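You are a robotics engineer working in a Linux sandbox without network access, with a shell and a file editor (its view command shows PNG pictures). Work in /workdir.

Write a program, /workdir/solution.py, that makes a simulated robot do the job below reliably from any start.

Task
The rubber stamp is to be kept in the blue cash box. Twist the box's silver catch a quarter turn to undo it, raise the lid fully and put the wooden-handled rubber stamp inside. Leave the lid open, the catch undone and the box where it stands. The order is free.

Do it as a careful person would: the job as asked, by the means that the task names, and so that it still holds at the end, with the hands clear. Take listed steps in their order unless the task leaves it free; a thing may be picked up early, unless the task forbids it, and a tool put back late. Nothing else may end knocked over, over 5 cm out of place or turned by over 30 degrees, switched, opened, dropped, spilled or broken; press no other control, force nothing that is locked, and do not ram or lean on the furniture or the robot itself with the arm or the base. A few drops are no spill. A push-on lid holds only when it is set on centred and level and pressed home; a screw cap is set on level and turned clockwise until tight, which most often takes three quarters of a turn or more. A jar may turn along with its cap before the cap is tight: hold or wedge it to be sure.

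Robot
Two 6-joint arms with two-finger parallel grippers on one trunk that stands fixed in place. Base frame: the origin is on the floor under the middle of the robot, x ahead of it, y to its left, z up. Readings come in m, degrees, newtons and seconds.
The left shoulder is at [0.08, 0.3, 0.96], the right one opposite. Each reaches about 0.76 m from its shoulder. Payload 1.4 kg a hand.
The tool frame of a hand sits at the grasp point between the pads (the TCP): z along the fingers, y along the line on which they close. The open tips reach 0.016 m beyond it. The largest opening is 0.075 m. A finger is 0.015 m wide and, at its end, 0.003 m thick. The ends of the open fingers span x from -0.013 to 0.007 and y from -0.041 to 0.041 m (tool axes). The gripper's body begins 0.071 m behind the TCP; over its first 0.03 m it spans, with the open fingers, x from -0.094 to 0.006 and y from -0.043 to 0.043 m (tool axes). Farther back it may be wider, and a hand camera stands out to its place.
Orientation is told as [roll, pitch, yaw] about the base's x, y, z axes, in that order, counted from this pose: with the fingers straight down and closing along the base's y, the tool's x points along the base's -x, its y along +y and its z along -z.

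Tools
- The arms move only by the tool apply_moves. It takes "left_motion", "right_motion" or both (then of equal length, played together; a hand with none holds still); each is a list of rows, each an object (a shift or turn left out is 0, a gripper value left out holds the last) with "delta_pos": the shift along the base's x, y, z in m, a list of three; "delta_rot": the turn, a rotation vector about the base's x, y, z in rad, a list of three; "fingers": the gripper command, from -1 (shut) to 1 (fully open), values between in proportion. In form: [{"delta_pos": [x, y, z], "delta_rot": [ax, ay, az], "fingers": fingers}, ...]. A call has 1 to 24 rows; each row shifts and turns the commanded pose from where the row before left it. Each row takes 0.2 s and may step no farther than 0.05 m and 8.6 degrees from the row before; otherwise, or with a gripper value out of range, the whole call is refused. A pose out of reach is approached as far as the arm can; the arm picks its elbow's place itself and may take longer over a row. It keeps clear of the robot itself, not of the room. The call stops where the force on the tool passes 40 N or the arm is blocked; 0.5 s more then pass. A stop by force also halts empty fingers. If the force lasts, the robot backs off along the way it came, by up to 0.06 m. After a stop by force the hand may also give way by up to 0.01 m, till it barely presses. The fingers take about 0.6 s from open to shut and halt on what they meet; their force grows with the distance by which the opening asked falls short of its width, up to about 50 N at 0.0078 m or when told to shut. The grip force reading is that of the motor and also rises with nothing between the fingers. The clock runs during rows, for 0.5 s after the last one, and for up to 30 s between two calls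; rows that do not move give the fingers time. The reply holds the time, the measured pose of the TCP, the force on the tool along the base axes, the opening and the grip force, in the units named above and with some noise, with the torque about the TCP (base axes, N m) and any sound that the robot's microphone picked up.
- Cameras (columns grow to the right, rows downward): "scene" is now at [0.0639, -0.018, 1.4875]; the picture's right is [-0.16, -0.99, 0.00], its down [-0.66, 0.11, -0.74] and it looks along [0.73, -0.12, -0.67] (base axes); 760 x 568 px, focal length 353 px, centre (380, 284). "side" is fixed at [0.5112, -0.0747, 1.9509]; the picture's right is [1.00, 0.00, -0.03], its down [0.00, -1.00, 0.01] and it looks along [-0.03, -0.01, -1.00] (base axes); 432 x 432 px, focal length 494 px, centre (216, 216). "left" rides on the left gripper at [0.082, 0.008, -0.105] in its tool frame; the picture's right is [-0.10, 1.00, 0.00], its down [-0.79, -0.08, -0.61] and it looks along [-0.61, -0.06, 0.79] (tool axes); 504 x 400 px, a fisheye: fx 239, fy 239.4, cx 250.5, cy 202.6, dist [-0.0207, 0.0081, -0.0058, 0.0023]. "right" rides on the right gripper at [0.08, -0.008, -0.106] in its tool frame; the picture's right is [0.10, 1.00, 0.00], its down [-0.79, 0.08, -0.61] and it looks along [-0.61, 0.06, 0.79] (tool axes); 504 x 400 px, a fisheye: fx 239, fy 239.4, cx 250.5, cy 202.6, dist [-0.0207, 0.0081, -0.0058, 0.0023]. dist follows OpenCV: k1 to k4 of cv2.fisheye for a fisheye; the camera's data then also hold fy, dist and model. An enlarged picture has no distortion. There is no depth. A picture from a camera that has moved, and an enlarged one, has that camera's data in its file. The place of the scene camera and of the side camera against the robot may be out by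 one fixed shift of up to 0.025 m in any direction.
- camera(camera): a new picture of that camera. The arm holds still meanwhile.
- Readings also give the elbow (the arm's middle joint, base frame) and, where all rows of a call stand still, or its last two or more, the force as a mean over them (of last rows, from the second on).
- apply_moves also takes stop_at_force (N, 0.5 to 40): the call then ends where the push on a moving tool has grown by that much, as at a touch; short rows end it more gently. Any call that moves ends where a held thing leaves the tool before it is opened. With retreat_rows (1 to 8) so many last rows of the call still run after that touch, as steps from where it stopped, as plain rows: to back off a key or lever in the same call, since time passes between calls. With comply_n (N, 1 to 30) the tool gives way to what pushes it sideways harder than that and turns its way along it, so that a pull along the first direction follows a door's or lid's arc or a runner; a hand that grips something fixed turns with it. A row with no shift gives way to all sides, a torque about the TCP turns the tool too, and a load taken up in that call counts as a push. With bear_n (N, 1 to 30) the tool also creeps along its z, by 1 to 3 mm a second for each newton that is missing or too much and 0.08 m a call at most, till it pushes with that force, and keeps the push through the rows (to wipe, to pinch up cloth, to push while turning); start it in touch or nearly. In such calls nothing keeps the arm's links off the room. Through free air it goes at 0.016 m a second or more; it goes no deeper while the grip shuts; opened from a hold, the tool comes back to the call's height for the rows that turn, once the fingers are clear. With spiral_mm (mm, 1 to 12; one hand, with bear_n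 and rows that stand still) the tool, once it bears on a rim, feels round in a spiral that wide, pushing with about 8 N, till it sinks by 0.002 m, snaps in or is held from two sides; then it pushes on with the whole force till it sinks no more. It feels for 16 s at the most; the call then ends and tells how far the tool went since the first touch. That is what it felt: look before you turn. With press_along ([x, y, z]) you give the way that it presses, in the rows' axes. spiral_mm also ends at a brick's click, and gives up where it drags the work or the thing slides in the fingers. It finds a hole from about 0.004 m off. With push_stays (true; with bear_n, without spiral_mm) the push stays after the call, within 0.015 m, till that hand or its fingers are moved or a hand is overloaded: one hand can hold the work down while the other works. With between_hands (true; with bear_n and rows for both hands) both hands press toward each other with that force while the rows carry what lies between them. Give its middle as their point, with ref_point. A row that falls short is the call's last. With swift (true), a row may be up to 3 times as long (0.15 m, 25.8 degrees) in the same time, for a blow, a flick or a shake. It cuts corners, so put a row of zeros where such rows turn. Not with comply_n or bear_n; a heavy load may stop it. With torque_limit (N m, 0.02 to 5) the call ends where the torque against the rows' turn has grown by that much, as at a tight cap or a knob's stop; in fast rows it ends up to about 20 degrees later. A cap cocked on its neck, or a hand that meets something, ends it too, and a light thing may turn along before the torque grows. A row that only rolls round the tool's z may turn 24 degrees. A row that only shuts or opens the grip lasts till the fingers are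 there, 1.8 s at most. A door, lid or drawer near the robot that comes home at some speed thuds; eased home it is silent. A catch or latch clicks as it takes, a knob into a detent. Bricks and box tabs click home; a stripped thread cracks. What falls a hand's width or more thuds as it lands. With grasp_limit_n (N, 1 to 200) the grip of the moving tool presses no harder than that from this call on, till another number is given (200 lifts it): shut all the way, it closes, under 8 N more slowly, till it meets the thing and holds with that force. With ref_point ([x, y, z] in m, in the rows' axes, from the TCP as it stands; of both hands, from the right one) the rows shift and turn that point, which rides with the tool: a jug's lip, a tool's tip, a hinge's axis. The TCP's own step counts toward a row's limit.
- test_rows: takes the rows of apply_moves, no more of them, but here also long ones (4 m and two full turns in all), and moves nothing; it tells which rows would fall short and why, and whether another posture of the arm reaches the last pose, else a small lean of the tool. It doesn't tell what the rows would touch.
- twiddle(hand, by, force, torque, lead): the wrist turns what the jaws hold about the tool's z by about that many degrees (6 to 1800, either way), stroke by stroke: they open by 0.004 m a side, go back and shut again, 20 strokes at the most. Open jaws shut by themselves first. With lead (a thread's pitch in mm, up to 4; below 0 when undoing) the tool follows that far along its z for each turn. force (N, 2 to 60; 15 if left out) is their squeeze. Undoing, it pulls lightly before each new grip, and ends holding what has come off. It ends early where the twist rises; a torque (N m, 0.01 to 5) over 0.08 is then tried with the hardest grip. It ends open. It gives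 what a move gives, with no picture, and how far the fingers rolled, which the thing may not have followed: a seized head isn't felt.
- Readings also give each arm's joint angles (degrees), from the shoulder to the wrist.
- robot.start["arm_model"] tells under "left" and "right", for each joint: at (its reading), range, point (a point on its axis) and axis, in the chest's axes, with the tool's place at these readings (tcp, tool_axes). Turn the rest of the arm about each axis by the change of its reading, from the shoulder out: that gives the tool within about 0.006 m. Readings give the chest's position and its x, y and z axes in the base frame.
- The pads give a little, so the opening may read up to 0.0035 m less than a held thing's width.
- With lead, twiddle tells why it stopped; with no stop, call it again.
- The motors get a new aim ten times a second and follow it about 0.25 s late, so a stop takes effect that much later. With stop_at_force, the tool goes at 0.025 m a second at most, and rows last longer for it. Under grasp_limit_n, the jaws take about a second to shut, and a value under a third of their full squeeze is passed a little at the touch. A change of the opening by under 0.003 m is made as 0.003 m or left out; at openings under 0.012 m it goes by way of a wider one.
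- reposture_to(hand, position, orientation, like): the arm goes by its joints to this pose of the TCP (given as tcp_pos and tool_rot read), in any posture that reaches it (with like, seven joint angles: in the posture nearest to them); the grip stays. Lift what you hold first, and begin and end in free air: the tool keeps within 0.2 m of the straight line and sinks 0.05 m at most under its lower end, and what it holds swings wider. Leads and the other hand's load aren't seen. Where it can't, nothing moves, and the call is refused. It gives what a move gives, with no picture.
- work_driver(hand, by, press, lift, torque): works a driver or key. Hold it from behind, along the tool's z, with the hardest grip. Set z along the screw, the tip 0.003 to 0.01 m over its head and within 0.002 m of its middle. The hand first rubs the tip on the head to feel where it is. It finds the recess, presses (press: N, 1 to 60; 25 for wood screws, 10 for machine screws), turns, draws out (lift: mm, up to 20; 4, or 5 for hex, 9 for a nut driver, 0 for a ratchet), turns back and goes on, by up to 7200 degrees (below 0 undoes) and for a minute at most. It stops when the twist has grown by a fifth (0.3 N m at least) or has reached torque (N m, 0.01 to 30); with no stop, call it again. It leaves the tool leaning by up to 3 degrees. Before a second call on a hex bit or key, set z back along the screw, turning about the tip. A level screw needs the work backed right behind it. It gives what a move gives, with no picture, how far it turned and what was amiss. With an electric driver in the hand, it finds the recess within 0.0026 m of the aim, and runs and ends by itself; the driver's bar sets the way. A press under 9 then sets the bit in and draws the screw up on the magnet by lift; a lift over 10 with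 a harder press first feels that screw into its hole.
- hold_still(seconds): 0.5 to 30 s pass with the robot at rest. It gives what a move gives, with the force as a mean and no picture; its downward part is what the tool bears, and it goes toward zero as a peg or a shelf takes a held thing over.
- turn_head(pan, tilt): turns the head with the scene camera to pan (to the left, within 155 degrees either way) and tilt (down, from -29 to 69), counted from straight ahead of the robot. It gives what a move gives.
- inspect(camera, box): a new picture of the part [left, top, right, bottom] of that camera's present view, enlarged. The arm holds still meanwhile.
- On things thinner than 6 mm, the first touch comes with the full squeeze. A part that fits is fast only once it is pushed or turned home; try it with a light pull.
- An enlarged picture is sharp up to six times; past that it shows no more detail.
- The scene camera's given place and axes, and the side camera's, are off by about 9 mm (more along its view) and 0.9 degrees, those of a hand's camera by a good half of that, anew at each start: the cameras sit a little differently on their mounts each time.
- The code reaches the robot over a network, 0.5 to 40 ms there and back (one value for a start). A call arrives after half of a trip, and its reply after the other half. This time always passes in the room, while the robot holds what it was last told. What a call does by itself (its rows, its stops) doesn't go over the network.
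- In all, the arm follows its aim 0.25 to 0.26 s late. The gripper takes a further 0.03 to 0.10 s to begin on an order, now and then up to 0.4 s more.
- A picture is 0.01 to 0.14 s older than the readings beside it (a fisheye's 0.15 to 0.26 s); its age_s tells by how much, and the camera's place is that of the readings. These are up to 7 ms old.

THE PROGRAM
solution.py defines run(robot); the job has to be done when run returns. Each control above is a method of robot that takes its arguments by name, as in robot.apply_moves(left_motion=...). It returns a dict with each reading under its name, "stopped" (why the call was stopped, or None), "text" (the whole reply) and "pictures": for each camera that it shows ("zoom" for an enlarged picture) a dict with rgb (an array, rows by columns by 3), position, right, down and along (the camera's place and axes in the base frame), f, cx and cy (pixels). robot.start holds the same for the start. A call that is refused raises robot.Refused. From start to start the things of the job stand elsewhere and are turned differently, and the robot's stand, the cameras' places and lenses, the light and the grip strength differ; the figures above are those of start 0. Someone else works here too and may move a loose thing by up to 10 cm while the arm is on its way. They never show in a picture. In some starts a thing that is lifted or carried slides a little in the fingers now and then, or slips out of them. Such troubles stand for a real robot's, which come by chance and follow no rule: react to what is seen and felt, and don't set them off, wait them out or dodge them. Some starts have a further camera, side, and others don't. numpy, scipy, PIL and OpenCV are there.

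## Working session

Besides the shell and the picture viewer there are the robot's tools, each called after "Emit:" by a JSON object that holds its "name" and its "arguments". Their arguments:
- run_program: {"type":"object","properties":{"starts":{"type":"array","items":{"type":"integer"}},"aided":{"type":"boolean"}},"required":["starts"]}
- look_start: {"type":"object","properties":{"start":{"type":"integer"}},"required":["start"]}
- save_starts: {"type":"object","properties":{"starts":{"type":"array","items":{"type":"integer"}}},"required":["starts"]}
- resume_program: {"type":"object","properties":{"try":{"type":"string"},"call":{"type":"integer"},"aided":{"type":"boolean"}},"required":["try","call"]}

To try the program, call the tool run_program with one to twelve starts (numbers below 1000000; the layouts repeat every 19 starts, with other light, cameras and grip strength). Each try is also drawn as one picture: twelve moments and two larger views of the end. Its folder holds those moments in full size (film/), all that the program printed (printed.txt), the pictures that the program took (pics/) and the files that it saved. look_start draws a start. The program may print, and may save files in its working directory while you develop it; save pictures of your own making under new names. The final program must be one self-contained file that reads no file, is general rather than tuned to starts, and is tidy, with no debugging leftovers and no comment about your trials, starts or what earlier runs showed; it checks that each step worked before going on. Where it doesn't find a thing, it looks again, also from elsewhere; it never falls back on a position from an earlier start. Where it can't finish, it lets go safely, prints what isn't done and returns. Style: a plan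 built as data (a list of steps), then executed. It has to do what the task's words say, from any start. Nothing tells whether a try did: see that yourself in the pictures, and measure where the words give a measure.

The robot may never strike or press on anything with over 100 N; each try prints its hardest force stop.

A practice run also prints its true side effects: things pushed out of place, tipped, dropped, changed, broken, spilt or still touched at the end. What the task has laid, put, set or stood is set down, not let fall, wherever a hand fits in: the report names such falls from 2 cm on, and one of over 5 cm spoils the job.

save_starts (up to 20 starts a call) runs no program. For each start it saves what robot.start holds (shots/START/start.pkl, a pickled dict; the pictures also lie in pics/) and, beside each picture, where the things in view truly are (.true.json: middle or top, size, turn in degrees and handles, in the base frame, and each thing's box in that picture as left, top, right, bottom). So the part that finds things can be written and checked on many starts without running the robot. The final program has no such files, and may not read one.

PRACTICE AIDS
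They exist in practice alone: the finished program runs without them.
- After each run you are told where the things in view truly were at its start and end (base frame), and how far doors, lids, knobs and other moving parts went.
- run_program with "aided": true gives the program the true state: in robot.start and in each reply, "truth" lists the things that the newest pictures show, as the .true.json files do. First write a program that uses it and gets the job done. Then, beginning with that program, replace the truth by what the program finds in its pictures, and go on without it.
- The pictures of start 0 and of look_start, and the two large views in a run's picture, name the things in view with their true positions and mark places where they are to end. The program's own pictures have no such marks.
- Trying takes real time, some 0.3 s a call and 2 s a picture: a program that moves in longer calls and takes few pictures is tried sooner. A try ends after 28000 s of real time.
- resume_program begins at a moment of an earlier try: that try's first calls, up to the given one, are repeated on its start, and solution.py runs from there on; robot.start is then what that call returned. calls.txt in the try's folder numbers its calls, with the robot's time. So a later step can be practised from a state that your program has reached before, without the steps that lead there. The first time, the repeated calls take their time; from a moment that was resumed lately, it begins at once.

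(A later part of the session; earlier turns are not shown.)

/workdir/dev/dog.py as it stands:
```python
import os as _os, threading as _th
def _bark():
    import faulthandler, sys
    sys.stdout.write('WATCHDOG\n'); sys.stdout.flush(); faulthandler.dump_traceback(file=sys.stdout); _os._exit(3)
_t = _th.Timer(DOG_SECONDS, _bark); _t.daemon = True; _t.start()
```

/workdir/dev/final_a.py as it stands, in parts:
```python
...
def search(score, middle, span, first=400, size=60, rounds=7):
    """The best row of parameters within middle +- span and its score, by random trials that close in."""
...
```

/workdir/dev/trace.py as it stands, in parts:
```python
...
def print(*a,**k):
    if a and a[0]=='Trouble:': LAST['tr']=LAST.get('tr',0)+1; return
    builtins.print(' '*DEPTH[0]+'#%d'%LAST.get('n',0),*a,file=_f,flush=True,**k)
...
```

View /workdir/view/a.png

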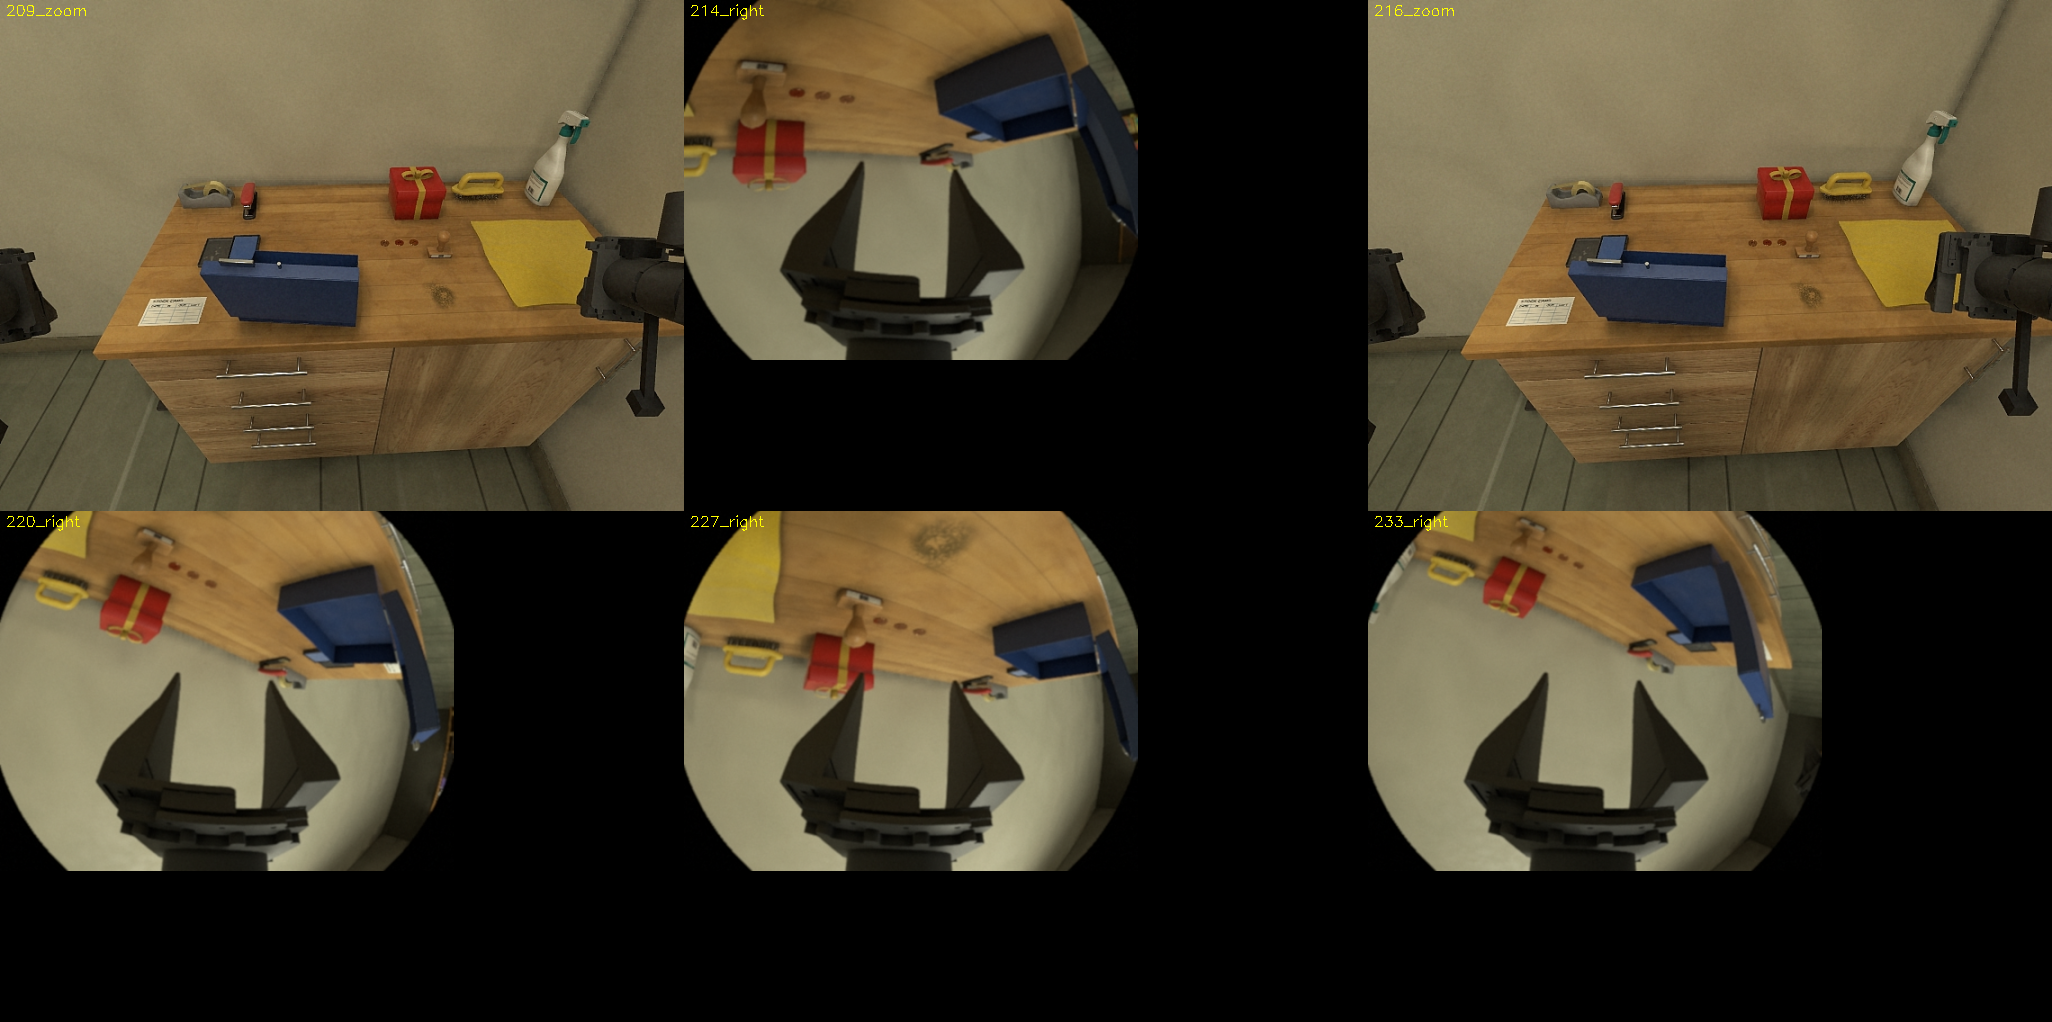

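```bash
cd /workdir; sed -n 585,800p src/f_job.py
```

```text
    # ------------------------------------------------------------ moving the stamp

    @staticmethod
    def has_stamp(arm):
        arm.settle()
        return 0.011 < arm.opening < 0.037

    def check_grip(self, swing=12):
        """Makes sure that the stamp is still held, and sees how."""
        arm = self.holder
        if not self.has_stamp(arm):
            raise Trouble('the stamp is not between the fingers')
        M = self.fit_stamp(arm, arm.tool @ self.held, 0.012, 12, swing)
        if M is not None:
            self.held = inv(arm.eye) @ M

    def pick_stamp(self, plan):
        arm, planned = self.take_arm(plan.arm, plan.opening), self.knob
        self.survey_stamp(arm, ik(arm, backed_off(plan.path(self.stamp))))
        if np.linalg.norm(self.knob - planned) > 0.025:
            raise Trouble('the stamp is not where it was seen')
        self.go(arm, ik(arm, backed_off(plan.path(self.stamp))), clutter=False)
        arm.creep(backed_off(plan.path(self.stamp)), 2 * MM)
        self.see_stamp(arm, 0.014)
        tool, standing = plan.path(self.stamp) @ pose(p=(plan.score > 10) * 0.004 * Z), upright(self.stamp)
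        arm.creep(pose(p=-0.012 * tool[:3, 2] + 0.003 * Z) @ tool, 2 * MM)
        arm.creep(tool, 1.5 * MM)
        arm.grip(0, 25)
        self.holder, self.held, self.taken_at, self.stamp = arm, inv(arm.tool) @ self.stamp, arm.tool, None
        if not self.has_stamp(arm):
            raise Trouble('the fingers have missed the stamp')
        if standing:
            arm.slide([pose(p=0.008 * Z - 0.003 * tool[:3, 2]) @ tool, backed_off(tool)])
        else:
            arm.slide([pose(p=0.07 * Z) @ tool])
        self.check_grip(12 if standing else 100)

    def lowered(self, tool):
        """The tool's pose, moved up or down till the stamp that it holds just rests."""
        points = apply(tool @ self.held, STAMP_POINTS)
        return pose(p=(self.ground(points.mean(0)) - points[:, 2].min()) * Z) @ tool

    def carry(self, tool, height):
        """Carries the stamp till it is this high over where it would rest with the tool in this pose."""
        arm = self.holder
        goal = ik(arm, pose(p=height * Z) @ self.lowered(tool))
        load = apply(self.held, STAMP_POINTS)
        arm.travel(route(arm, arm.q, goal, arm.opening, self.obstacles(arm, clutter=False), load))

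    def set_stamp_down(self, tool, height):
        """Lowers the stamp from where it has been carried, lets go and sees how it has come to rest."""
        arm = self.holder
        arm.creep(pose(p=height * Z) @ self.lowered(tool), 3 * MM)
        self.check_grip()
        tool = self.lowered(tool)
        arm.slide([pose(p=h * Z) @ tool for h in np.linspace(height, 0.012, 3)[1:]])
        arm.creep(pose(p=0.005 * Z) @ tool, 2 * MM)
        arm.slide([pose(p=-0.006 * Z) @ tool], pace=0.6)
        self.stamp = tool @ self.held
        arm.grip(STAMP_OPENING)
        self.holder = None
        arm.slide([tool, backed_off(tool)])
        self.stamp = self.nearest_rest(self.stamp)
        self.survey_stamp(arm, arm.q)

    def nearest_rest(self, stamp):
        """The resting pose with the knob in the same place that is most like a given pose."""
        yaws = np.arange(0, 360, 3.)
        rests = np.concatenate([stand(0, 0, yaws) @ rest @ stand(0, 0, flip) for flip in (0, 180) for rest in RESTS])
        rest, knob = rests[np.argmax(np.sum(rests[:, :3, :3] * stamp[:3, :3], (1, 2)))], apply(stamp, KNOB)
        return pose(p=np.r_[(knob - apply(rest, KNOB))[:2], self.ground(knob)]) @ rest

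    def best_pick(self, box, lid):
        return best_of(plan_pick(arm, self.stamp, self.furniture + box_parts(box, lid)) for arm in self.arms)

    def drops(self, box, arms, lean=None):
        plans = [plan_drop(arm, box, self.furniture, lean) for arm in arms]
        return [plan for plan in plans if plan.score > COMFORTABLE]

    def free_spots(self, places):
        """Some bare spots clear of the box in these places: where the knob would be, and how much room there is."""
        self.park()
        spots, room = bare_table(self.head_view(WORKTOP), self.head_camera())
        knobs = spots + (grip_point(self.stamp)[2] - self.ground(self.knob)) * Z
        usable = (room > (0.038 if upright(self.stamp) else 0.07)) & (np.linalg.norm(knobs - self.knob, axis=1) > 0.04)
        usable &= nearest(spots[:, None] + 0.03 * Z, [part for place in places for part in box_parts(place, 0)]) > 55
        chosen = np.random.default_rng(0).permutation(np.flatnonzero(usable))[:400]
        if not len(chosen):
            raise Trouble('there is no free spot for the stamp')
        return knobs[chosen], room[chosen]

    def ease_of(self, knobs, arm):
        """How readily the stamp could be taken from each of these spots: straight into the box, or else by this arm."""
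        around = self.furniture + box_parts(self.home, LID_OPEN)
        ways = [(arm, (38, 0), 10)] + [(arm, lean, 14) for lean in FLAT_LEANS]
        ways += [(drop.arm, drop.lean, 10 * np.linalg.norm(knobs - drop.path(self.home)[:3, 3], axis=1))
                 for drop in self.drops(self.home, self.arms)]
        return np.max([np.minimum(reach_knobs(arm, knobs, lean, around)[0], 14) - cost for arm, lean, cost in ways], 0)

    def relay_stamp(self, places=(), plans=(), hindrance=lambda stamp: 0):
        """Moves the stamp to a bare spot from which a hand can best take it into the box.

        It has to leave room for the box in further places, and should be out of the way of the plans.
        """
        def planner(_, box, __):
            return self.best_pick(box, self.lid)

        first = self.make_room(planner, lambda: self.nearest_place(planner, start=self.box), 'the stamp')
        knobs, room = self.free_spots([self.box, self.home, *places])
        gaps = np.full(len(knobs), 100.)
        for plan in plans:
            centres, radii = arm_balls(plan.arm, ik(plan.arm, plan.tools), plan.opening, 5)
            gaps = np.minimum(gaps, nearest(centres - knobs[:, None, None], [(pose(), AROUND_KNOB)], radii).min(1))
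        merits = self.ease_of(knobs, first.arm) + 100 * np.minimum(room, 0.07) + np.minimum(gaps, 35) / 5 + gaps / 20
        around, ways = self.furniture + box_parts(self.box, self.lid), []
        for pick in [first] + [plan_pick(first.arm, self.stamp, around, lean) for lean in FLAT_LEANS]:
            margins, yaws = reach_knobs(pick.arm, knobs, pick.lean, around)
            far = np.linalg.norm(knobs - self.knob, axis=1) * (10 + abs(pick.lean[1]))
            ways += [(merits[k] + 3 * min(margins[k] - 8, 0) - far[k] - 2 * (pick is not first), k, pick, yaws[k])
                     for k in np.flatnonzero(margins > FEASIBLE) if pick is first or pick.score > COMFORTABLE]
        tried = []
        for _, k, pick, yaw in sorted(ways, key=lambda way: -way[0]):
            if len(tried) < 10 and all(way[0] > 0 and np.linalg.norm(knobs[k] - knobs[way[1]]) > 0.05 for way in tried):
                tool = tool_at(tool_axes(yaw, *pick.lean), KNOB_PAD, knobs[k])
                stamp = tool @ inv(pick.path(self.stamp)) @ self.stamp
                tried.append((0 if gaps[k] > 35 else hindrance(stamp), k, pick, tool))
        if not tried:
            raise Trouble('there is no free spot for the stamp')
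        _, _, pick, tool = min(tried, key=lambda way: way[0])
        self.pick_stamp(pick)
        self.carry(tool, OVER_THE_TABLE)
        self.set_stamp_down(tool, OVER_THE_TABLE)

    def clear_the_way(self):
        """Moves the stamp first if it is in the way of the work on the box, or awkward to take once the lid is up."""
        if self.stamp is None:
            self.find_stamp()
        place, around = self.catch_place(stamp=False), self.around(stamp=False)
        slides = [] if self.box_is_at(place) else [(self.home, place), (place, self.home)]

        def work(around):
            swivels = [plan for slide in slides for plan in plan_swivel(self.arms, *slide, 0, around)]
            return [plan_catch(self.arms, place, around), plan_lid(self.arms, place, around)] + swivels

        def hindrance(stamp):
            hindered = work(around + stamp_parts(stamp))
            return max(min(free.score - 1.5, COMFORTABLE) - plan.score for plan, free in zip(hindered, freely))

        freely, later = work(around), self.best_pick(self.home, LID_OPEN)
        places = [between(self.home, place, share) for share in (0.3, 0.6, 1)]
        swept = [part for box in places for part in box_parts(box, 0)]
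        hit = slides and nearest(apply(self.stamp, STAMP_POINTS), swept) < 15
        if hit or later.score < 10 or abs(later.lean[1]) > 15 or hindrance(self.stamp) > 0:
            self.relay_stamp(places, freely, hindrance)
        self.way_is_clear = True

    def ways_into_box(self):
        """Pairs of plans by which one hand takes the stamp and sets it down in the box."""
        around = self.furniture + box_parts(self.box, self.lid)
        if not upright(self.stamp):
            picks = [plan_pick(arm, self.stamp, around) for arm in self.arms]
            ways = [(pick, plan_lay(pick.arm, self.box, inv(pick.path(self.stamp)) @ self.stamp, self.furniture))
                    for pick in picks]
            return [way for way in ways if min(plan.score for plan in way) > 1]
        pick = self.best_pick(self.box, self.lid)
        ways = [(plan_pick(drop.arm, self.stamp, around, drop.lean), drop) for drop in self.drops(self.box, self.arms)]
        ways += [(pick, drop) for drop in self.drops(self.box, [pick.arm], pick.lean) if abs(pick.lean[1]) < 30]
        return [way for way in ways if way[0].score > COMFORTABLE]

    def put_stamp_inside(self):
        """Takes the stamp into the box with one hand if it can, else to a spot from which it can."""
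        if self.stamp is None:
            self.find_stamp()
        if self.stamp_is_inside():
            return
        ways, standing = self.ways_into_box(), upright(self.stamp)
        if not ways:
            return self.relay_stamp()
        pick, drop = max(ways, key=lambda way: min(way[0].score, way[1].score))
        arm = self.take_arm(pick.arm, pick.opening)
        self.survey_box(arm, ik(arm, pose(p=OVER_THE_RIM * Z) @ drop.path(self.box)))
        self.pick_stamp(pick)
        for _ in range(3):
            if standing:
                drop = plan_drop(arm, self.box, self.furniture, pick.lean)
            else:
                drop = plan_lay(arm, self.box, self.held, self.furniture)
            if drop.score < 0:
                break
            self.carry(drop.path(self.box), OVER_THE_RIM)
            if not self.box_has_moved(arm):
                return self.set_stamp_down(drop.path(self.box), OVER_THE_RIM)
        raise Trouble('the stamp does not go into the box as it is held')

    def stamp_is_inside(self):
        if self.stamp is None or self.lid == 0:
            return False
        return self.over_box(apply(self.stamp, STAMP_POINTS), TRAY + 0.004).all()

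    # ------------------------------------------------------------ after trouble

    def let_go(self):
        """Takes the stamp back to where it was picked up, if a hand still holds it."""
        arm = self.holder
        if arm is not None and self.has_stamp(arm):
            self.carry(self.taken_at, OVER_THE_TABLE)
            self.set_stamp_down(self.taken_at, OVER_THE_TABLE)
        elif arm is not None:
            self.holder = None
            arm.grip(STAMP_OPENING)

    def recover(self):
        """Empties the hands, draws them back and sees how the box now stands."""
        self.park()
        if self.box_found:
            self.find_box()
```

```bash
cd /workdir; grep -n "KNOB_PAD\|KNOB\b" src/*.py | head -40; cat dev/build.sh; cat dev/trace.py
```

```text
src/b_shapes.py:62:KNOB, KNOB_RADIUS = 0.063 * Z, 0.015
src/b_shapes.py:63:STAMP_POINTS = np.vstack([surface(STAMP_BLOCK, 0.016), KNOB + KNOB_RADIUS * np.vstack([np.eye(3), -np.eye(3)])])
src/c_view.py:319:    axis, knob = M[:, None, :3, 2], apply(M, KNOB)[:, None]
src/c_view.py:325:    heights, radii = np.r_[HANDLE[:, 0] * MM, KNOB[2] + 0 * CROWN], np.r_[HANDLE[:, 1] * MM, KNOB_RADIUS + 0 * CROWN]
src/e_plan.py:217:STAMP_OPENING, KNOB_PAD = 0.06, np.array([-0.002, 0, 0.005])
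src/e_plan.py:227:    tool = tool_at(R, KNOB_PAD, knob)
src/e_plan.py:234:    return apply(stamp, KNOB) + (not upright(stamp)) * 0.005 * Z
src/e_plan.py:243:        tool = tool_at(R, KNOB_PAD, knob)
src/e_plan.py:254:    return Plan(best, arm, STAMP_OPENING, lambda stamp: tool_at(R, KNOB_PAD, grip_point(stamp)), lean=P[1:])
src/e_plan.py:260:        return apply(box, P[..., 3:] @ np.eye(2, 3) + FLOOR_OF_TRAY * Z + KNOB)
src/e_plan.py:269:    return Plan(best, arm, STAMP_OPENING, lambda box: tool_at(tool_axes(*P[:3]), KNOB_PAD, knob(P, box)), lean=P[1:3])
src/f_job.py:8:AROUND_STAMP, AROUND_KNOB = corners(block(-60, 60, -60, 60, -30, 50)), block(-22, 22, -22, 22, -63, 15)
src/f_job.py:459:        return apply(self.stamp, KNOB)
src/f_job.py:552:        finder = self.stamp_finder(arm.view(), camera, apply(stamp, KNOB))
src/f_job.py:554:        knob = apply(M, KNOB)
src/f_job.py:572:        ray = unit(arm.camera()[:3, :3] @ apply(M, KNOB))
src/f_job.py:574:        self.belief.take_in(lambda mean: apply(arm.camera(mean) @ M, KNOB)[2:], self.knob[2:], noise)
src/f_job.py:576:        shift = apply(seen, KNOB) - self.knob
src/f_job.py:654:        rest, knob = rests[np.argmax(np.sum(rests[:, :3, :3] * stamp[:3, :3], (1, 2)))], apply(stamp, KNOB)
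src/f_job.py:655:        return pose(p=np.r_[(knob - apply(rest, KNOB))[:2], self.ground(knob)]) @ rest
src/f_job.py:697:            gaps = np.minimum(gaps, nearest(centres - knobs[:, None, None], [(pose(), AROUND_KNOB)], radii).min(1))
src/f_job.py:708:                tool = tool_at(tool_axes(yaw, *pick.lean), KNOB_PAD, knobs[k])
#!/bin/bash
# build.sh seconds test.py  -> dev build with watchdog
cd /workdir/src; (echo "DOG_SECONDS=$1"; cat ../dev/dog.py; cat [a-y]_*.py; cat ../dev/$2) > ../solution.py


# ---- development tracing
import builtins, time, pickle, traceback
np.set_printoptions(precision=1,suppress=True,linewidth=200,floatmode='fixed')
_f=open("log.txt","w"); TR={}; LAST={}; DEPTH=[0]; JOB=[]
def print(*a,**k):
    if a and a[0]=='Trouble:': LAST['tr']=LAST.get('tr',0)+1; return
    builtins.print(' '*DEPTH[0]+'#%d'%LAST.get('n',0),*a,file=_f,flush=True,**k)
class Abort(BaseException): pass
T0=time.time(); MAXTR=7
class Spy:
    def __init__(s,r): s.r=r; s.start=r.start; s.Refused=r.Refused; s.note(r.start); LAST['n']=0
    def note(s,r):
        TR.update({t['name']:t for t in r.get('truth',[])})
        for l in r.get('text','').split('\n'):
            if any(w in l for w in ('sound','heard','microphone','out of reach')) and r is not s.start: print('TEXT',l[:150])
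    def __getattr__(s,n):
        def f(**k):
            if time.time()-T0>DOG_SECONDS-200 or LAST.get('tr',0)>MAXTR: raise Abort()
            LAST['n']+=1; r=getattr(s.r,n)(**k); s.note(r)
            if r.get('stopped'): print('STOPPED',r['stopped'][:70])
            return r
        return f
def tbox():
    b=TR['cash box']; d=np.array(TR['cash box lid']['pivot'])-TR['cash box catch']['pivot']
    return stand(*b['centre'][:2],np.degrees(np.arctan2(d[1],d[0])),0.9)
def tstate():
    if 'cash box catch' not in TR or 'cash box' not in TR: return ''
    st=TR.get('rubber stamp',{})
    return 'T[c%.0f l%.0f box %s %.0f st %s t%s]'%(TR['cash box catch']['now'],TR['cash box lid']['now'],TR['cash box']['centre'][:2],TR['cash box']['yaw'],st.get('centre'),st.get('tilt'))
def wrap(cls,name,info=None):
    f=getattr(cls,name)
    def g(s,*a,**k):
        t=time.time(); DEPTH[0]+=1
        try: r=f(s,*a,**k)
        except Trouble as e:
            DEPTH[0]-=1
            if not getattr(e,'told',0): print(name,'!',e); e.told=1
            raise
        DEPTH[0]-=1; txt=info(s,r,*a) if info else tstate()
        if txt or not info: print(name,txt,'%.0fs'%(time.time()-t) if time.time()-t>8 else '')
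        return r
    setattr(cls,name,g)
for n in ('recover','find_box'): wrap(Job,n,lambda s,r:'')
for n in ('swivel','undo_catch','raise_lid','follow_lid','relay_stamp','clear_the_way','put_stamp_inside'): wrap(Job,n)
wrap(Job,'pick_stamp',lambda s,r,p:'%s score %.1f lean %s op %.1f %s'%(p.arm.hand,p.score,p.lean,s.holder.opening*1e3,tstate()))
wrap(Job,'spot_box',lambda s,r:'%s %s %.1f lid %.0f'%(r,s.box[:2,3]*1e3,yaw_of(s.box),s.lid))
wrap(Job,'find_stamp',lambda s,r:'%s up %.1f'%(s.knob*1e3,s.stamp[2,2]))
wrap(Job,'see_catch',lambda s,r,*a:'%s %s'%(s.catch,tstate()))
wrap(Job,'see_stamp',lambda s,r,a,sh:'%.2f %s %s'%(LAST['fit'],s.knob*1e3,TR.get('rubber stamp',{}).get('centre')))
wrap(Job,'check_grip',lambda s,r,*a:'%.2f knob %s up %.2f op %.1f'%(LAST['fit'],apply(s.held,KNOB)*1e3,(s.holder.tool@s.held)[2,2],s.holder.opening*1e3))
wrap(Job,'nearest_place',lambda s,r,*a:'%.0f %s'%(yaw_of(inv(s.home)@r),(r-s.home)[:2,3]*1e3))
wrap(Job,'refit_stamp',lambda s,r,*a:'%.2f %s up %.1f'%(r[0],apply(r[1],KNOB)*1e3,r[1][2,2]))
_fit=StampFinder.fit
def fit(s,*a,**k):
    r=_fit(s,*a,**k); LAST['fit']=r[1]; return r
StampFinder.fit=fit
_fe=fit_edges
def fit_edges(*a):
    r=_fe(*a); LAST['share']=r[2]; return r
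_sb=Job.see_box
def see_box(s,arm,view=None):
    before=apply(inv(s.box)@arm.tool,TIP_Z*Z); r=_sb(s,arm,view); after=apply(inv(s.box)@arm.tool,TIP_Z*Z)
    print('see_box',arm.hand[0],r,'%.2f'%LAST['share'],'tip',after*1e3,'moved',(after-before)*1e3); return r
Job.see_box=see_box
_cr=Arm.creep
def creep(s,tool,*a):
    LAST['cr']=[]; LAST['crt']=tool; _cr(s,tool,*a); e=(s.tool-tool)[:3,3]*1e3
    if np.linalg.norm(e)>3: print('creep off',e,'q3 %.0f'%s.q[2])
    if np.linalg.norm(e)>4.5:
        for l in LAST['cr']: print('   it',*l)
    LAST['crt']=None
Arm.creep=creep
_run=run
def run(robot):
    try: _run(Spy(robot))
    except Abort: print('ABORT')
    except Exception: print(traceback.format_exc()); raise
    print('END',tstate(),'%.0fs cpu %.0fs'%(time.time()-T0,time.process_time()))
_sl=Arm.slide
def slide(s,tools,forces=None,pad=TIP_Z*Z,pace=1.5):
    _sl(s,tools,forces,pad,pace)
    if LAST.get('crt') is not None: LAST['cr'].append(((s.tool-LAST['crt'])[:3,3]*1e3,'dq',s.q-nearest_angles(s,LAST['crt']),'cmd',ik(s.nominal,s.aim)-nearest_angles(s,LAST['crt'])))
    if forces is not None and JOB:
        B=inv(JOB[0].box); print('press',apply(B@tools[-1],pad)*1e3,'off',(apply(B@s.tool,pad)-apply(B@tools[-1],pad))*1e3,'c%.0f l%.0f'%(TR['cash box catch']['now'],TR['cash box lid']['now']) if 'cash box catch' in TR else '', TR.get('cash box',{}).get('centre',[0,0])[:2])
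Arm.slide=slide
_ji=Job.__init__
def ji(s,r): _ji(s,r); JOB.append(s)
Job.__init__=ji
wrap(Job,'measure_box',lambda s,r:'%s %.1f %s edge %.3f'%(s.box[:2,3]*1e3,yaw_of(s.box),[a.error for a in s.arms],s.edge))
wrap(Job,'make_room',lambda s,r,*a:'%s %.1f %s %.0f'%(a[2],r.score,r.arm.hand,r.opening*1e3))
wrap(Job,'tell_front',lambda s,r,*a:'%.1f yaw %.0f'%(s.front_votes,yaw_of(s.box)))
_gr=Arm.grip
def grip(s,o,n=200):
    _gr(s,o,n)
    if n!=200: print('grip %.1f'%(s.opening*1e3))
Arm.grip=grip
_dr=drive
def drive(paths,pace=6.5):
    def lead(tag):
        for a,p in paths.items():
            d=difference(fk(a.nominal,a.command(p[-1])),a.read_pose)
            if np.linalg.norm(d[:3])>0.045 or tag: print('lead',tag,a.hand[0],'%.0f mm %.0f deg'%(np.linalg.norm(d[:3])*1e3,np.degrees(np.linalg.norm(d[3:]))),a.command(p[-1])-a.q)
    try: _dr(paths,pace)
    except Trouble: lead('STOP'); raise
    lead('')
    if len(paths)==2 and pace<2 and 'cash box' in TR:
        print('both',*[apply(inv(tbox())@a.tool,TIP_Z*Z)*1e3 for a in paths],TR['cash box']['centre'][:2],TR['cash box']['yaw'])
_ca=catch_angle; CA=[]
def catch_angle(v,M):
    CA.append((v.rgb.astype(np.uint8),v.focal,v.centre,v.hidden>0,M,TR.get('cash box catch',{}).get('now'))); pickle.dump(CA,open('ca.pkl','wb')); return _ca(v,M)
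wrap(Job,'box_has_moved',lambda s,r,*a:'True' if r else '')
```

```bash
cd /workdir/runs; grep -h "check_grip" 03[4-8]*/log.txt | sed 's/  */ /g; s/\[ /[/g' | cut -c1-70 | awk '{printf "%s | ", $0; if(NR%3==0) print ""}' | sed 's/check_grip//g' | head -70; echo; grep -l "held thing" 0[2-3]*/log.txt
```

```text
 #62  0.58 knob [-1.2 -3.9 10.1] up 0.99 op 32.0  |  #67  0.70 knob [-0.6 0.5 12.2] up 0.96 op 31.8  |  #159  0.62 knob [-14.2 1.6 1.0] up 0.96 op 29.0  | 
 #43  0.71 knob [-10.1 -0.7 6.3] up 0.98 op 29.9  |  #105  0.91 knob [-1.4 0.3 7.4] up 1.00 op 30.5  |  #116  0.73 knob [-1.0 1.1 5.5] up 1.00 op 30.0  | 
 #45  0.64 knob [-3.3 -0.1 -0.4] up 1.00 op 30.0  |  #50  0.58 knob [-2.5 -0.3 0.3] up 1.00 op 30.0  |  #143  0.61 knob [-4.9 -1.4 7.7] up 1.00 op 30.4  | 
 #150  0.73 knob [-8.0 -0.7 10.5] up 1.00 op 30.4  |  #105  0.80 knob [-8.7 0.9 2.9] up 1.00 op 30.2  |  #111  0.79 knob [-12.0 1.2 5.8] up 1.00 op 30.2  | 
 #101  0.80 knob [-2.7 -0.2 5.6] up 1.00 op 30.1  |  #108  0.93 knob [-6.4 0.5 8.6] up 0.99 op 30.1  |  #105  0.88 knob [-0.5 0.4 6.7] up 1.00 op 30.2  | 
 #113  0.94 knob [-2.3 0.1 9.6] up 1.00 op 30.2  |  #46  0.72 knob [8.4 0.4 11.4] up 1.00 op 28.3  |  #51  0.80 knob [7.9 0.6 11.0] up 1.00 op 28.3  | 
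 #146  0.67 knob [-2.7 0.2 9.8] up 1.00 op 30.1  |  #154  0.77 knob [-3.9 0.1 12.9] up 1.00 op 30.1  |  #108  0.69 knob [-1.4 0.8 7.0] up 1.00 op 29.9  | 
 #115  0.87 knob [-2.3 1.6 8.3] up 1.00 op 29.9  |  #43  0.82 knob [-3.2 -0.3 3.3] up 1.00 op 30.3  |  #48  0.78 knob [-3.1 -0.4 2.4] up 1.00 op 30.3  | 
 #143  0.77 knob [-0.1 -0.3 7.7] up 1.00 op 30.3  |  #149  0.88 knob [-2.0 -0.3 8.8] up 0.99 op 30.3  |  #48  0.85 knob [-6.7 -0.0 4.2] up 1.00 op 30.2  | 
 #53  0.67 knob [-6.1 0.1 3.8] up 0.97 op 30.2  |  #145  0.80 knob [-3.0 -0.2 -0.2] up 1.00 op 29.5  |  #153  0.73 knob [-4.4 -0.8 7.1] up 1.00 op 29.5  | 
 #43  0.70 knob [-8.9 -0.0 3.1] up 0.99 op 29.7  |  #161  0.78 knob [1.6 0.5 11.9] up -0.01 op 30.1  |  #168  0.90 knob [-0.6 0.7 16.5] up 0.68 op 30.1  | 
 #105  0.88 knob [2.7 -0.1 2.9] up 1.00 op 29.7  |  #123  0.85 knob [-9.1 0.8 4.6] up 1.00 op 30.3  |  #115  0.75 knob [-2.4 -0.1 6.7] up 1.00 op 30.3  | 
 #121  0.98 knob [-6.1 0.7 10.6] up 1.00 op 30.3  |  #42  0.73 knob [1.9 -0.6 8.6] up 0.98 op 30.2  |  #47  0.80 knob [1.6 -0.8 7.8] up 1.00 op 30.2  | 
 #214  0.83 knob [-1.3 -1.2 9.3] up 1.00 op 30.2  |  #221  0.89 knob [-3.6 -0.7 7.2] up 1.00 op 30.2  |  #65  0.83 knob [4.8 -0.9 9.0] up 0.99 op 31.8  | 
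 #70  0.85 knob [3.7 0.8 10.9] up 0.97 op 31.8  |  #154  0.66 knob [2.8 0.1 7.9] up 1.00 op 30.2  |  #162  0.87 knob [2.9 -0.0 8.7] up 1.00 op 30.2  | 
 #115  0.92 knob [-1.3 -0.0 0.5] up 1.00 op 30.0  |  #124  ! the stamp is not between the fingers |  #123  0.76 knob [-5.3 1.1 7.2] up 1.00 op 30.0  | 
 #129  0.97 knob [-8.1 0.2 3.7] up 0.99 op 30.0  |  #43  0.87 knob [-1.3 -1.3 6.5] up 0.98 op 30.0  |  #49  0.88 knob [-3.4 -0.6 13.6] up 0.99 op 30.0  | 
 #198  0.82 knob [-3.7 -0.6 5.2] up 1.00 op 30.2  |  #205  0.88 knob [-6.8 -0.1 6.8] up 1.00 op 30.0  |  #185  0.82 knob [-4.1 0.9 8.8] up 0.98 op 30.2  | 
 #192  0.88 knob [-3.6 -0.8 6.4] up 0.99 op 30.2  |  #223  0.81 knob [-0.9 -0.6 11.7] up 1.00 op 30.2  |  #230  0.82 knob [-6.0 -1.0 18.2] up 1.00 op 30.2  | 
 #46  0.73 knob [-4.0 1.0 11.1] up 0.99 op 32.9  |  #51  0.54 knob [1.1 -0.5 9.4] up 0.96 op 30.1  |  #195  0.58 knob [-3.8 0.7 5.8] up 1.00 op 30.4  | 
 #203  0.95 knob [-5.1 0.7 8.0] up 1.00 op 30.4  |  #44  0.75 knob [4.5 1.1 15.5] up 0.98 op 32.0  |  #49  0.79 knob [3.5 1.0 14.5] up 1.00 op 32.0  | 
 #197  0.70 knob [-2.8 0.5 3.2] up 1.00 op 30.1  |  #204  0.88 knob [-5.5 1.0 6.2] up 0.99 op 29.6  |  #45  0.73 knob [2.6 0.3 -2.5] up 0.98 op 30.3  | 
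 #52  0.78 knob [3.2 0.2 -2.7] up 0.97 op 30.3  |  #202  0.76 knob [-4.6 1.0 -1.4] up 1.00 op 29.6  |  #209  0.77 knob [-1.6 2.7 1.1] up 0.98 op 29.6  | 
 #168  0.75 knob [1.7 0.1 2.1] up 0.99 op 30.2  |  #174  0.92 knob [-1.4 -0.5 5.5] up 1.00 op 30.2  |  #43  0.83 knob [-0.3 0.6 4.7] up 0.99 op 32.8  | 
 #49  0.84 knob [-0.1 0.7 5.3] up 0.99 op 32.4  |  #196  0.82 knob [-0.4 0.2 12.4] up 1.00 op 33.5  |  #202  0.73 knob [-1.3 0.5 13.8] up 1.00 op 33.5  | 
 #229  0.83 knob [-3.7 0.3 0.6] up 1.00 op 30.2  |  #236  0.87 knob [-6.1 0.2 2.3] up 1.00 op 30.2  |  #74  0.89 knob [-0.8 1.6 18.6] up 0.98 op 31.8  | 
 #79  0.85 knob [-2.7 0.9 16.1] up 0.99 op 31.8  |  #194  0.72 knob [-7.3 1.5 2.9] up 1.00 op 30.2  |  #202  0.93 knob [-10.4 0.9 5.4] up 0.99 op 30.2  | 

020_start46/log.txt
024_start38/log.txt
034_start79/log.txt
034_start81/log.txt
034_start82/log.txt
034_start83/log.txt
036_start79/log.txt
036_start81/log.txt
036_start82/log.txt
036_start83/log.txt
037_start82/log.txt
```

```bash
cd /workdir/runs; python3 - <<'E'
import glob,re
rows=[]
for f in sorted(glob.glob('03[0-8]*/log.txt')):
    L=open(f).read().split('\n')
    for i,l in enumerate(L):
        if 'pick_stamp' in l and 'score' in l and 'check_grip' in L[i-1] and 'knob' in L[i-1]:
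            k=[float(x) for x in re.search(r'knob \[(.*?)\]',L[i-1]).group(1).split()]
            m=re.search(r'(left|right) score (\S+) lean \[(.*?)\] op (\S+)',l)
            if not m: continue
            off=[x.strip()[:60] for x in L[max(0,i-12):i] if 'creep off' in x]
            rows.append((k[2],k[0],m.group(1)[0],float(m.group(2)),m.group(3).split(),m.group(4),f[:-8],off[-1:] ))
rows.sort(key=lambda r:-r[0])
for r in rows[:16]: print(*r)
import numpy as np
z=np.array([r[0] for r in rows]); s=np.array([r[3] for r in rows]); x=np.array([r[1] for r in rows])
for m in (s>10,s<=10): print(m.sum(),z[m].mean(),z[m].std(),x[m].mean(),x[m].std())
print(np.percentile(s,[5,10,25,50,75,90]))
E
cd ..; sed -n 215,272p src/e_plan.py; grep -n "TIP_Z\|^COMFORTABLE\|^FEASIBLE\|FEASIBLE," src/*.py | head -12; grep -n "def margin" -A22 src/e_plan.py | head -60
```

```text
18.6 -0.8 r 9.4 ['18.0', '-41.2'] 31.8 038_start85641 ['#69 creep off [-3.4 -1.5 -0.1] q3 26']
16.0 -0.4 r 4.0 ['10.5', '-52.0'] 33.1 033_start60 []
15.5 4.5 r 5.0 ['11.1', '-51.4'] 32.0 038_start4011 []
12.8 -6.1 l 6.3 ['35.0', '-0.0'] 30.4 030_start35 []
12.4 -0.4 r 8.0 ['16.4', '-44.5'] 33.5 038_start779797 []
11.9 1.6 r 6.1 ['44.4', '0.1'] 30.1 036_start81 []
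11.7 -0.9 l 14.0 ['40.0', '0.0'] 30.2 038_start19631 []
11.4 8.4 r 13.9 ['36.0', '0.7'] 28.3 035_start3810 ['#42 creep off [-0.7 -0.4  9.2] q3 27']
11.1 -4.0 r 7.6 ['14.9', '-46.5'] 32.9 038_start285258 ['#41 creep off [-3.1 -2.1 -1.6] q3 29']
11.0 0.4 r 7.7 ['14.1', '-48.1'] 33.3 031_start49 []
10.5 -1.2 r 14.0 ['38.8', '-0.3'] 30.2 033_start75 ['#239 creep off [ 0.1 -0.5  3.6] q3 26']
10.1 -1.2 r 3.8 ['10.3', '-52.6'] 32.0 034_start79 ['#58 creep off [-2.9 -0.0 -0.9] q3 25']
9.8 -2.7 r 13.1 ['29.0', '0.4'] 30.1 035_start3810 []
9.3 0.2 r 3.7 ['10.0', '-52.5'] 33.0 032_start59 []
9.3 -1.3 l 14.0 ['40.0', '0.0'] 30.2 037_start66 []
9.1 -4.7 l 13.8 ['35.0', '0.1'] 29.9 032_start58 []
63 4.7968253968253975 3.301705583961799 -3.1904761904761907 3.725489816979404
16 10.55 3.861670622929926 0.1312500000000001 2.6943734777309545
[ 4.9   7.68 13.7  13.9  14.   14.  ]


STAMP_OPENING, KNOB_PAD = 0.06, np.array([-0.002, 0, 0.005])
OVER_THE_TABLE, OVER_THE_RIM, FLAT_LEANS = 0.02, 0.068, ((27, 0), (18, 40), (18, -40))


def backed_off(tool):
    return pose(p=0.018 * Z - 0.04 * tool[..., :3, 2]) @ tool


def knob_margin(arm, R, knob, around, extra=()):
    """The margin with the pads at the knob, backed off from there and in any extra poses that follow from the first."""
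    tool = tool_at(R, KNOB_PAD, knob)
    tools = np.stack([tool, backed_off(tool)] + [shift @ tool for shift in extra], 1)
    return np.minimum(*margins(arm, tools, STAMP_OPENING, around, most=400)).min(1)


def grip_point(stamp):
    """The middle of the knob, or a little above it where that lies too close to the table."""
    return apply(stamp, KNOB) + (not upright(stamp)) * 0.005 * Z


def plan_pick(arm, stamp, around, lean=None):
    """How to take the stamp by its knob, with the tool at a given lean or at the best one."""
    knob = grip_point(stamp)

    def score(P):
        R = tool_axes(*P.T)
        tool = tool_at(R, KNOB_PAD, knob)
        own = np.minimum(*(nearest(apply(tool, finger_points(opening)), [(stamp, STAMP_BLOCK), (stamp, STAMP_NECK)])
                           for opening in (2 * KNOB_RADIUS, STAMP_OPENING)))
        margin = np.minimum(knob_margin(arm, R, knob, around), 2 * own + 10)
        askew = np.degrees(np.arcsin(np.abs(R[:, :, 1] @ stamp[:3, 2])))
        awkward = askew / 20 + np.abs(P[:, 0] - bearing(arm, knob)) / 50 + np.abs(P[:, 1] - 40) / 50
        return np.minimum(margin, 14) - awkward

    middle, span = ((40, 0), (42, 64)) if lean is None else (lean, (0, 0))
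    P, best = search(score, np.r_[bearing(arm, knob), middle], np.r_[85, span], 600 if lean is None else 60, rounds=6)
    R = tool_axes(*P)
    return Plan(best, arm, STAMP_OPENING, lambda stamp: tool_at(R, KNOB_PAD, grip_point(stamp)), lean=P[1:])


def plan_drop(arm, box, around, lean=None):
    """How to stand the upright stamp in the open box, with the tool at a given lean or at the best one."""
    def knob(P, box):
        return apply(box, P[..., 3:] @ np.eye(2, 3) + FLOOR_OF_TRAY * Z + KNOB)

    def score(P):
        R = tool_axes(*P[:, :3].T)
        margin = knob_margin(arm, R, knob(P, box), around + hollow_box(box), [pose(p=OVER_THE_RIM * Z)])
        return np.minimum(margin, 14) - np.abs(P[:, 2]) / 10 - P[:, 1] / 30 - 10 * np.linalg.norm(P[:, 3:], axis=1) + 2

    middle, span = ((55, 0), (20, 25)) if lean is None else (lean, (0, 0))
    P, best = search(score, np.r_[bearing(arm, box[:3, 3]), middle, 0, 0], np.r_[80, span, 0.04, 0.08], 1500)
    return Plan(best, arm, STAMP_OPENING, lambda box: tool_at(tool_axes(*P[:3]), KNOB_PAD, knob(P, box)), lean=P[1:3])


def plan_lay(arm, box, held, around):
src/b_shapes.py:76:FULL_OPENING, TIP_Z = 0.075, 0.016
src/d_arm.py:83:TIP_ZOOM = [160, 130, 350, 280]
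src/d_arm.py:176:    def leads(self, tools, forces=None, pad=TIP_Z * Z):
src/d_arm.py:191:    def slide(self, tools, forces=None, pad=TIP_Z * Z, pace=1.5):
src/d_arm.py:230:        view = self.view(TIP_ZOOM)
src/d_arm.py:234:        tips = np.array([[5 * MM, side * (self.opening / 2 + 2.3 * MM), TIP_Z] for side in (-1, 1)])
src/e_plan.py:11:FEASIBLE, COMFORTABLE = 3.5, 6
33:def margins(arm, tools, opening, *groups, most=200, bulk=0):
34-    """For rows of tool poses: the joint room, and the clearance from each group of obstacles if worth working out.
35-
36-    Against the last group, all but the fingers count as thicker by bulk.
37-    """
38-    q = ik(arm, tools)
39-    room = joint_room(q)
40-    least = room.min(1)
41-    some = np.argsort(-np.minimum(least, 15), kind='stable')[:min(most, np.sum(least > -25))]
42-    gaps = np.full((len(groups),) + room.shape, -99.)
43-    if len(some):
44-        stride = 1 if len(some) < 100 else 3
45-        centres, radii = arm_balls(arm, q[some], opening, stride)
46-        thicker = radii + bulk * (np.arange(len(radii)) >= 2 * len(FINGER) / stride)
47-        gaps[:, some] = [nearest(centres, group, thicker if group is groups[-1] else radii) for group in groups]
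48-    return (room, *(np.where(gaps == -99, np.minimum(room, 0) - 99, gaps)))
49-
50-
51-def wing_top(angle):
52-    """Where a finger lies on the catch's wing as it rolls the wing over."""
53-    a = np.radians(angle)
54-    return np.stack([0 * a - 110, 12.5 * np.sin(a), 29 + 13 * np.cos(a) + 2.5 * np.sin(a)], -1) * MM
55-
```

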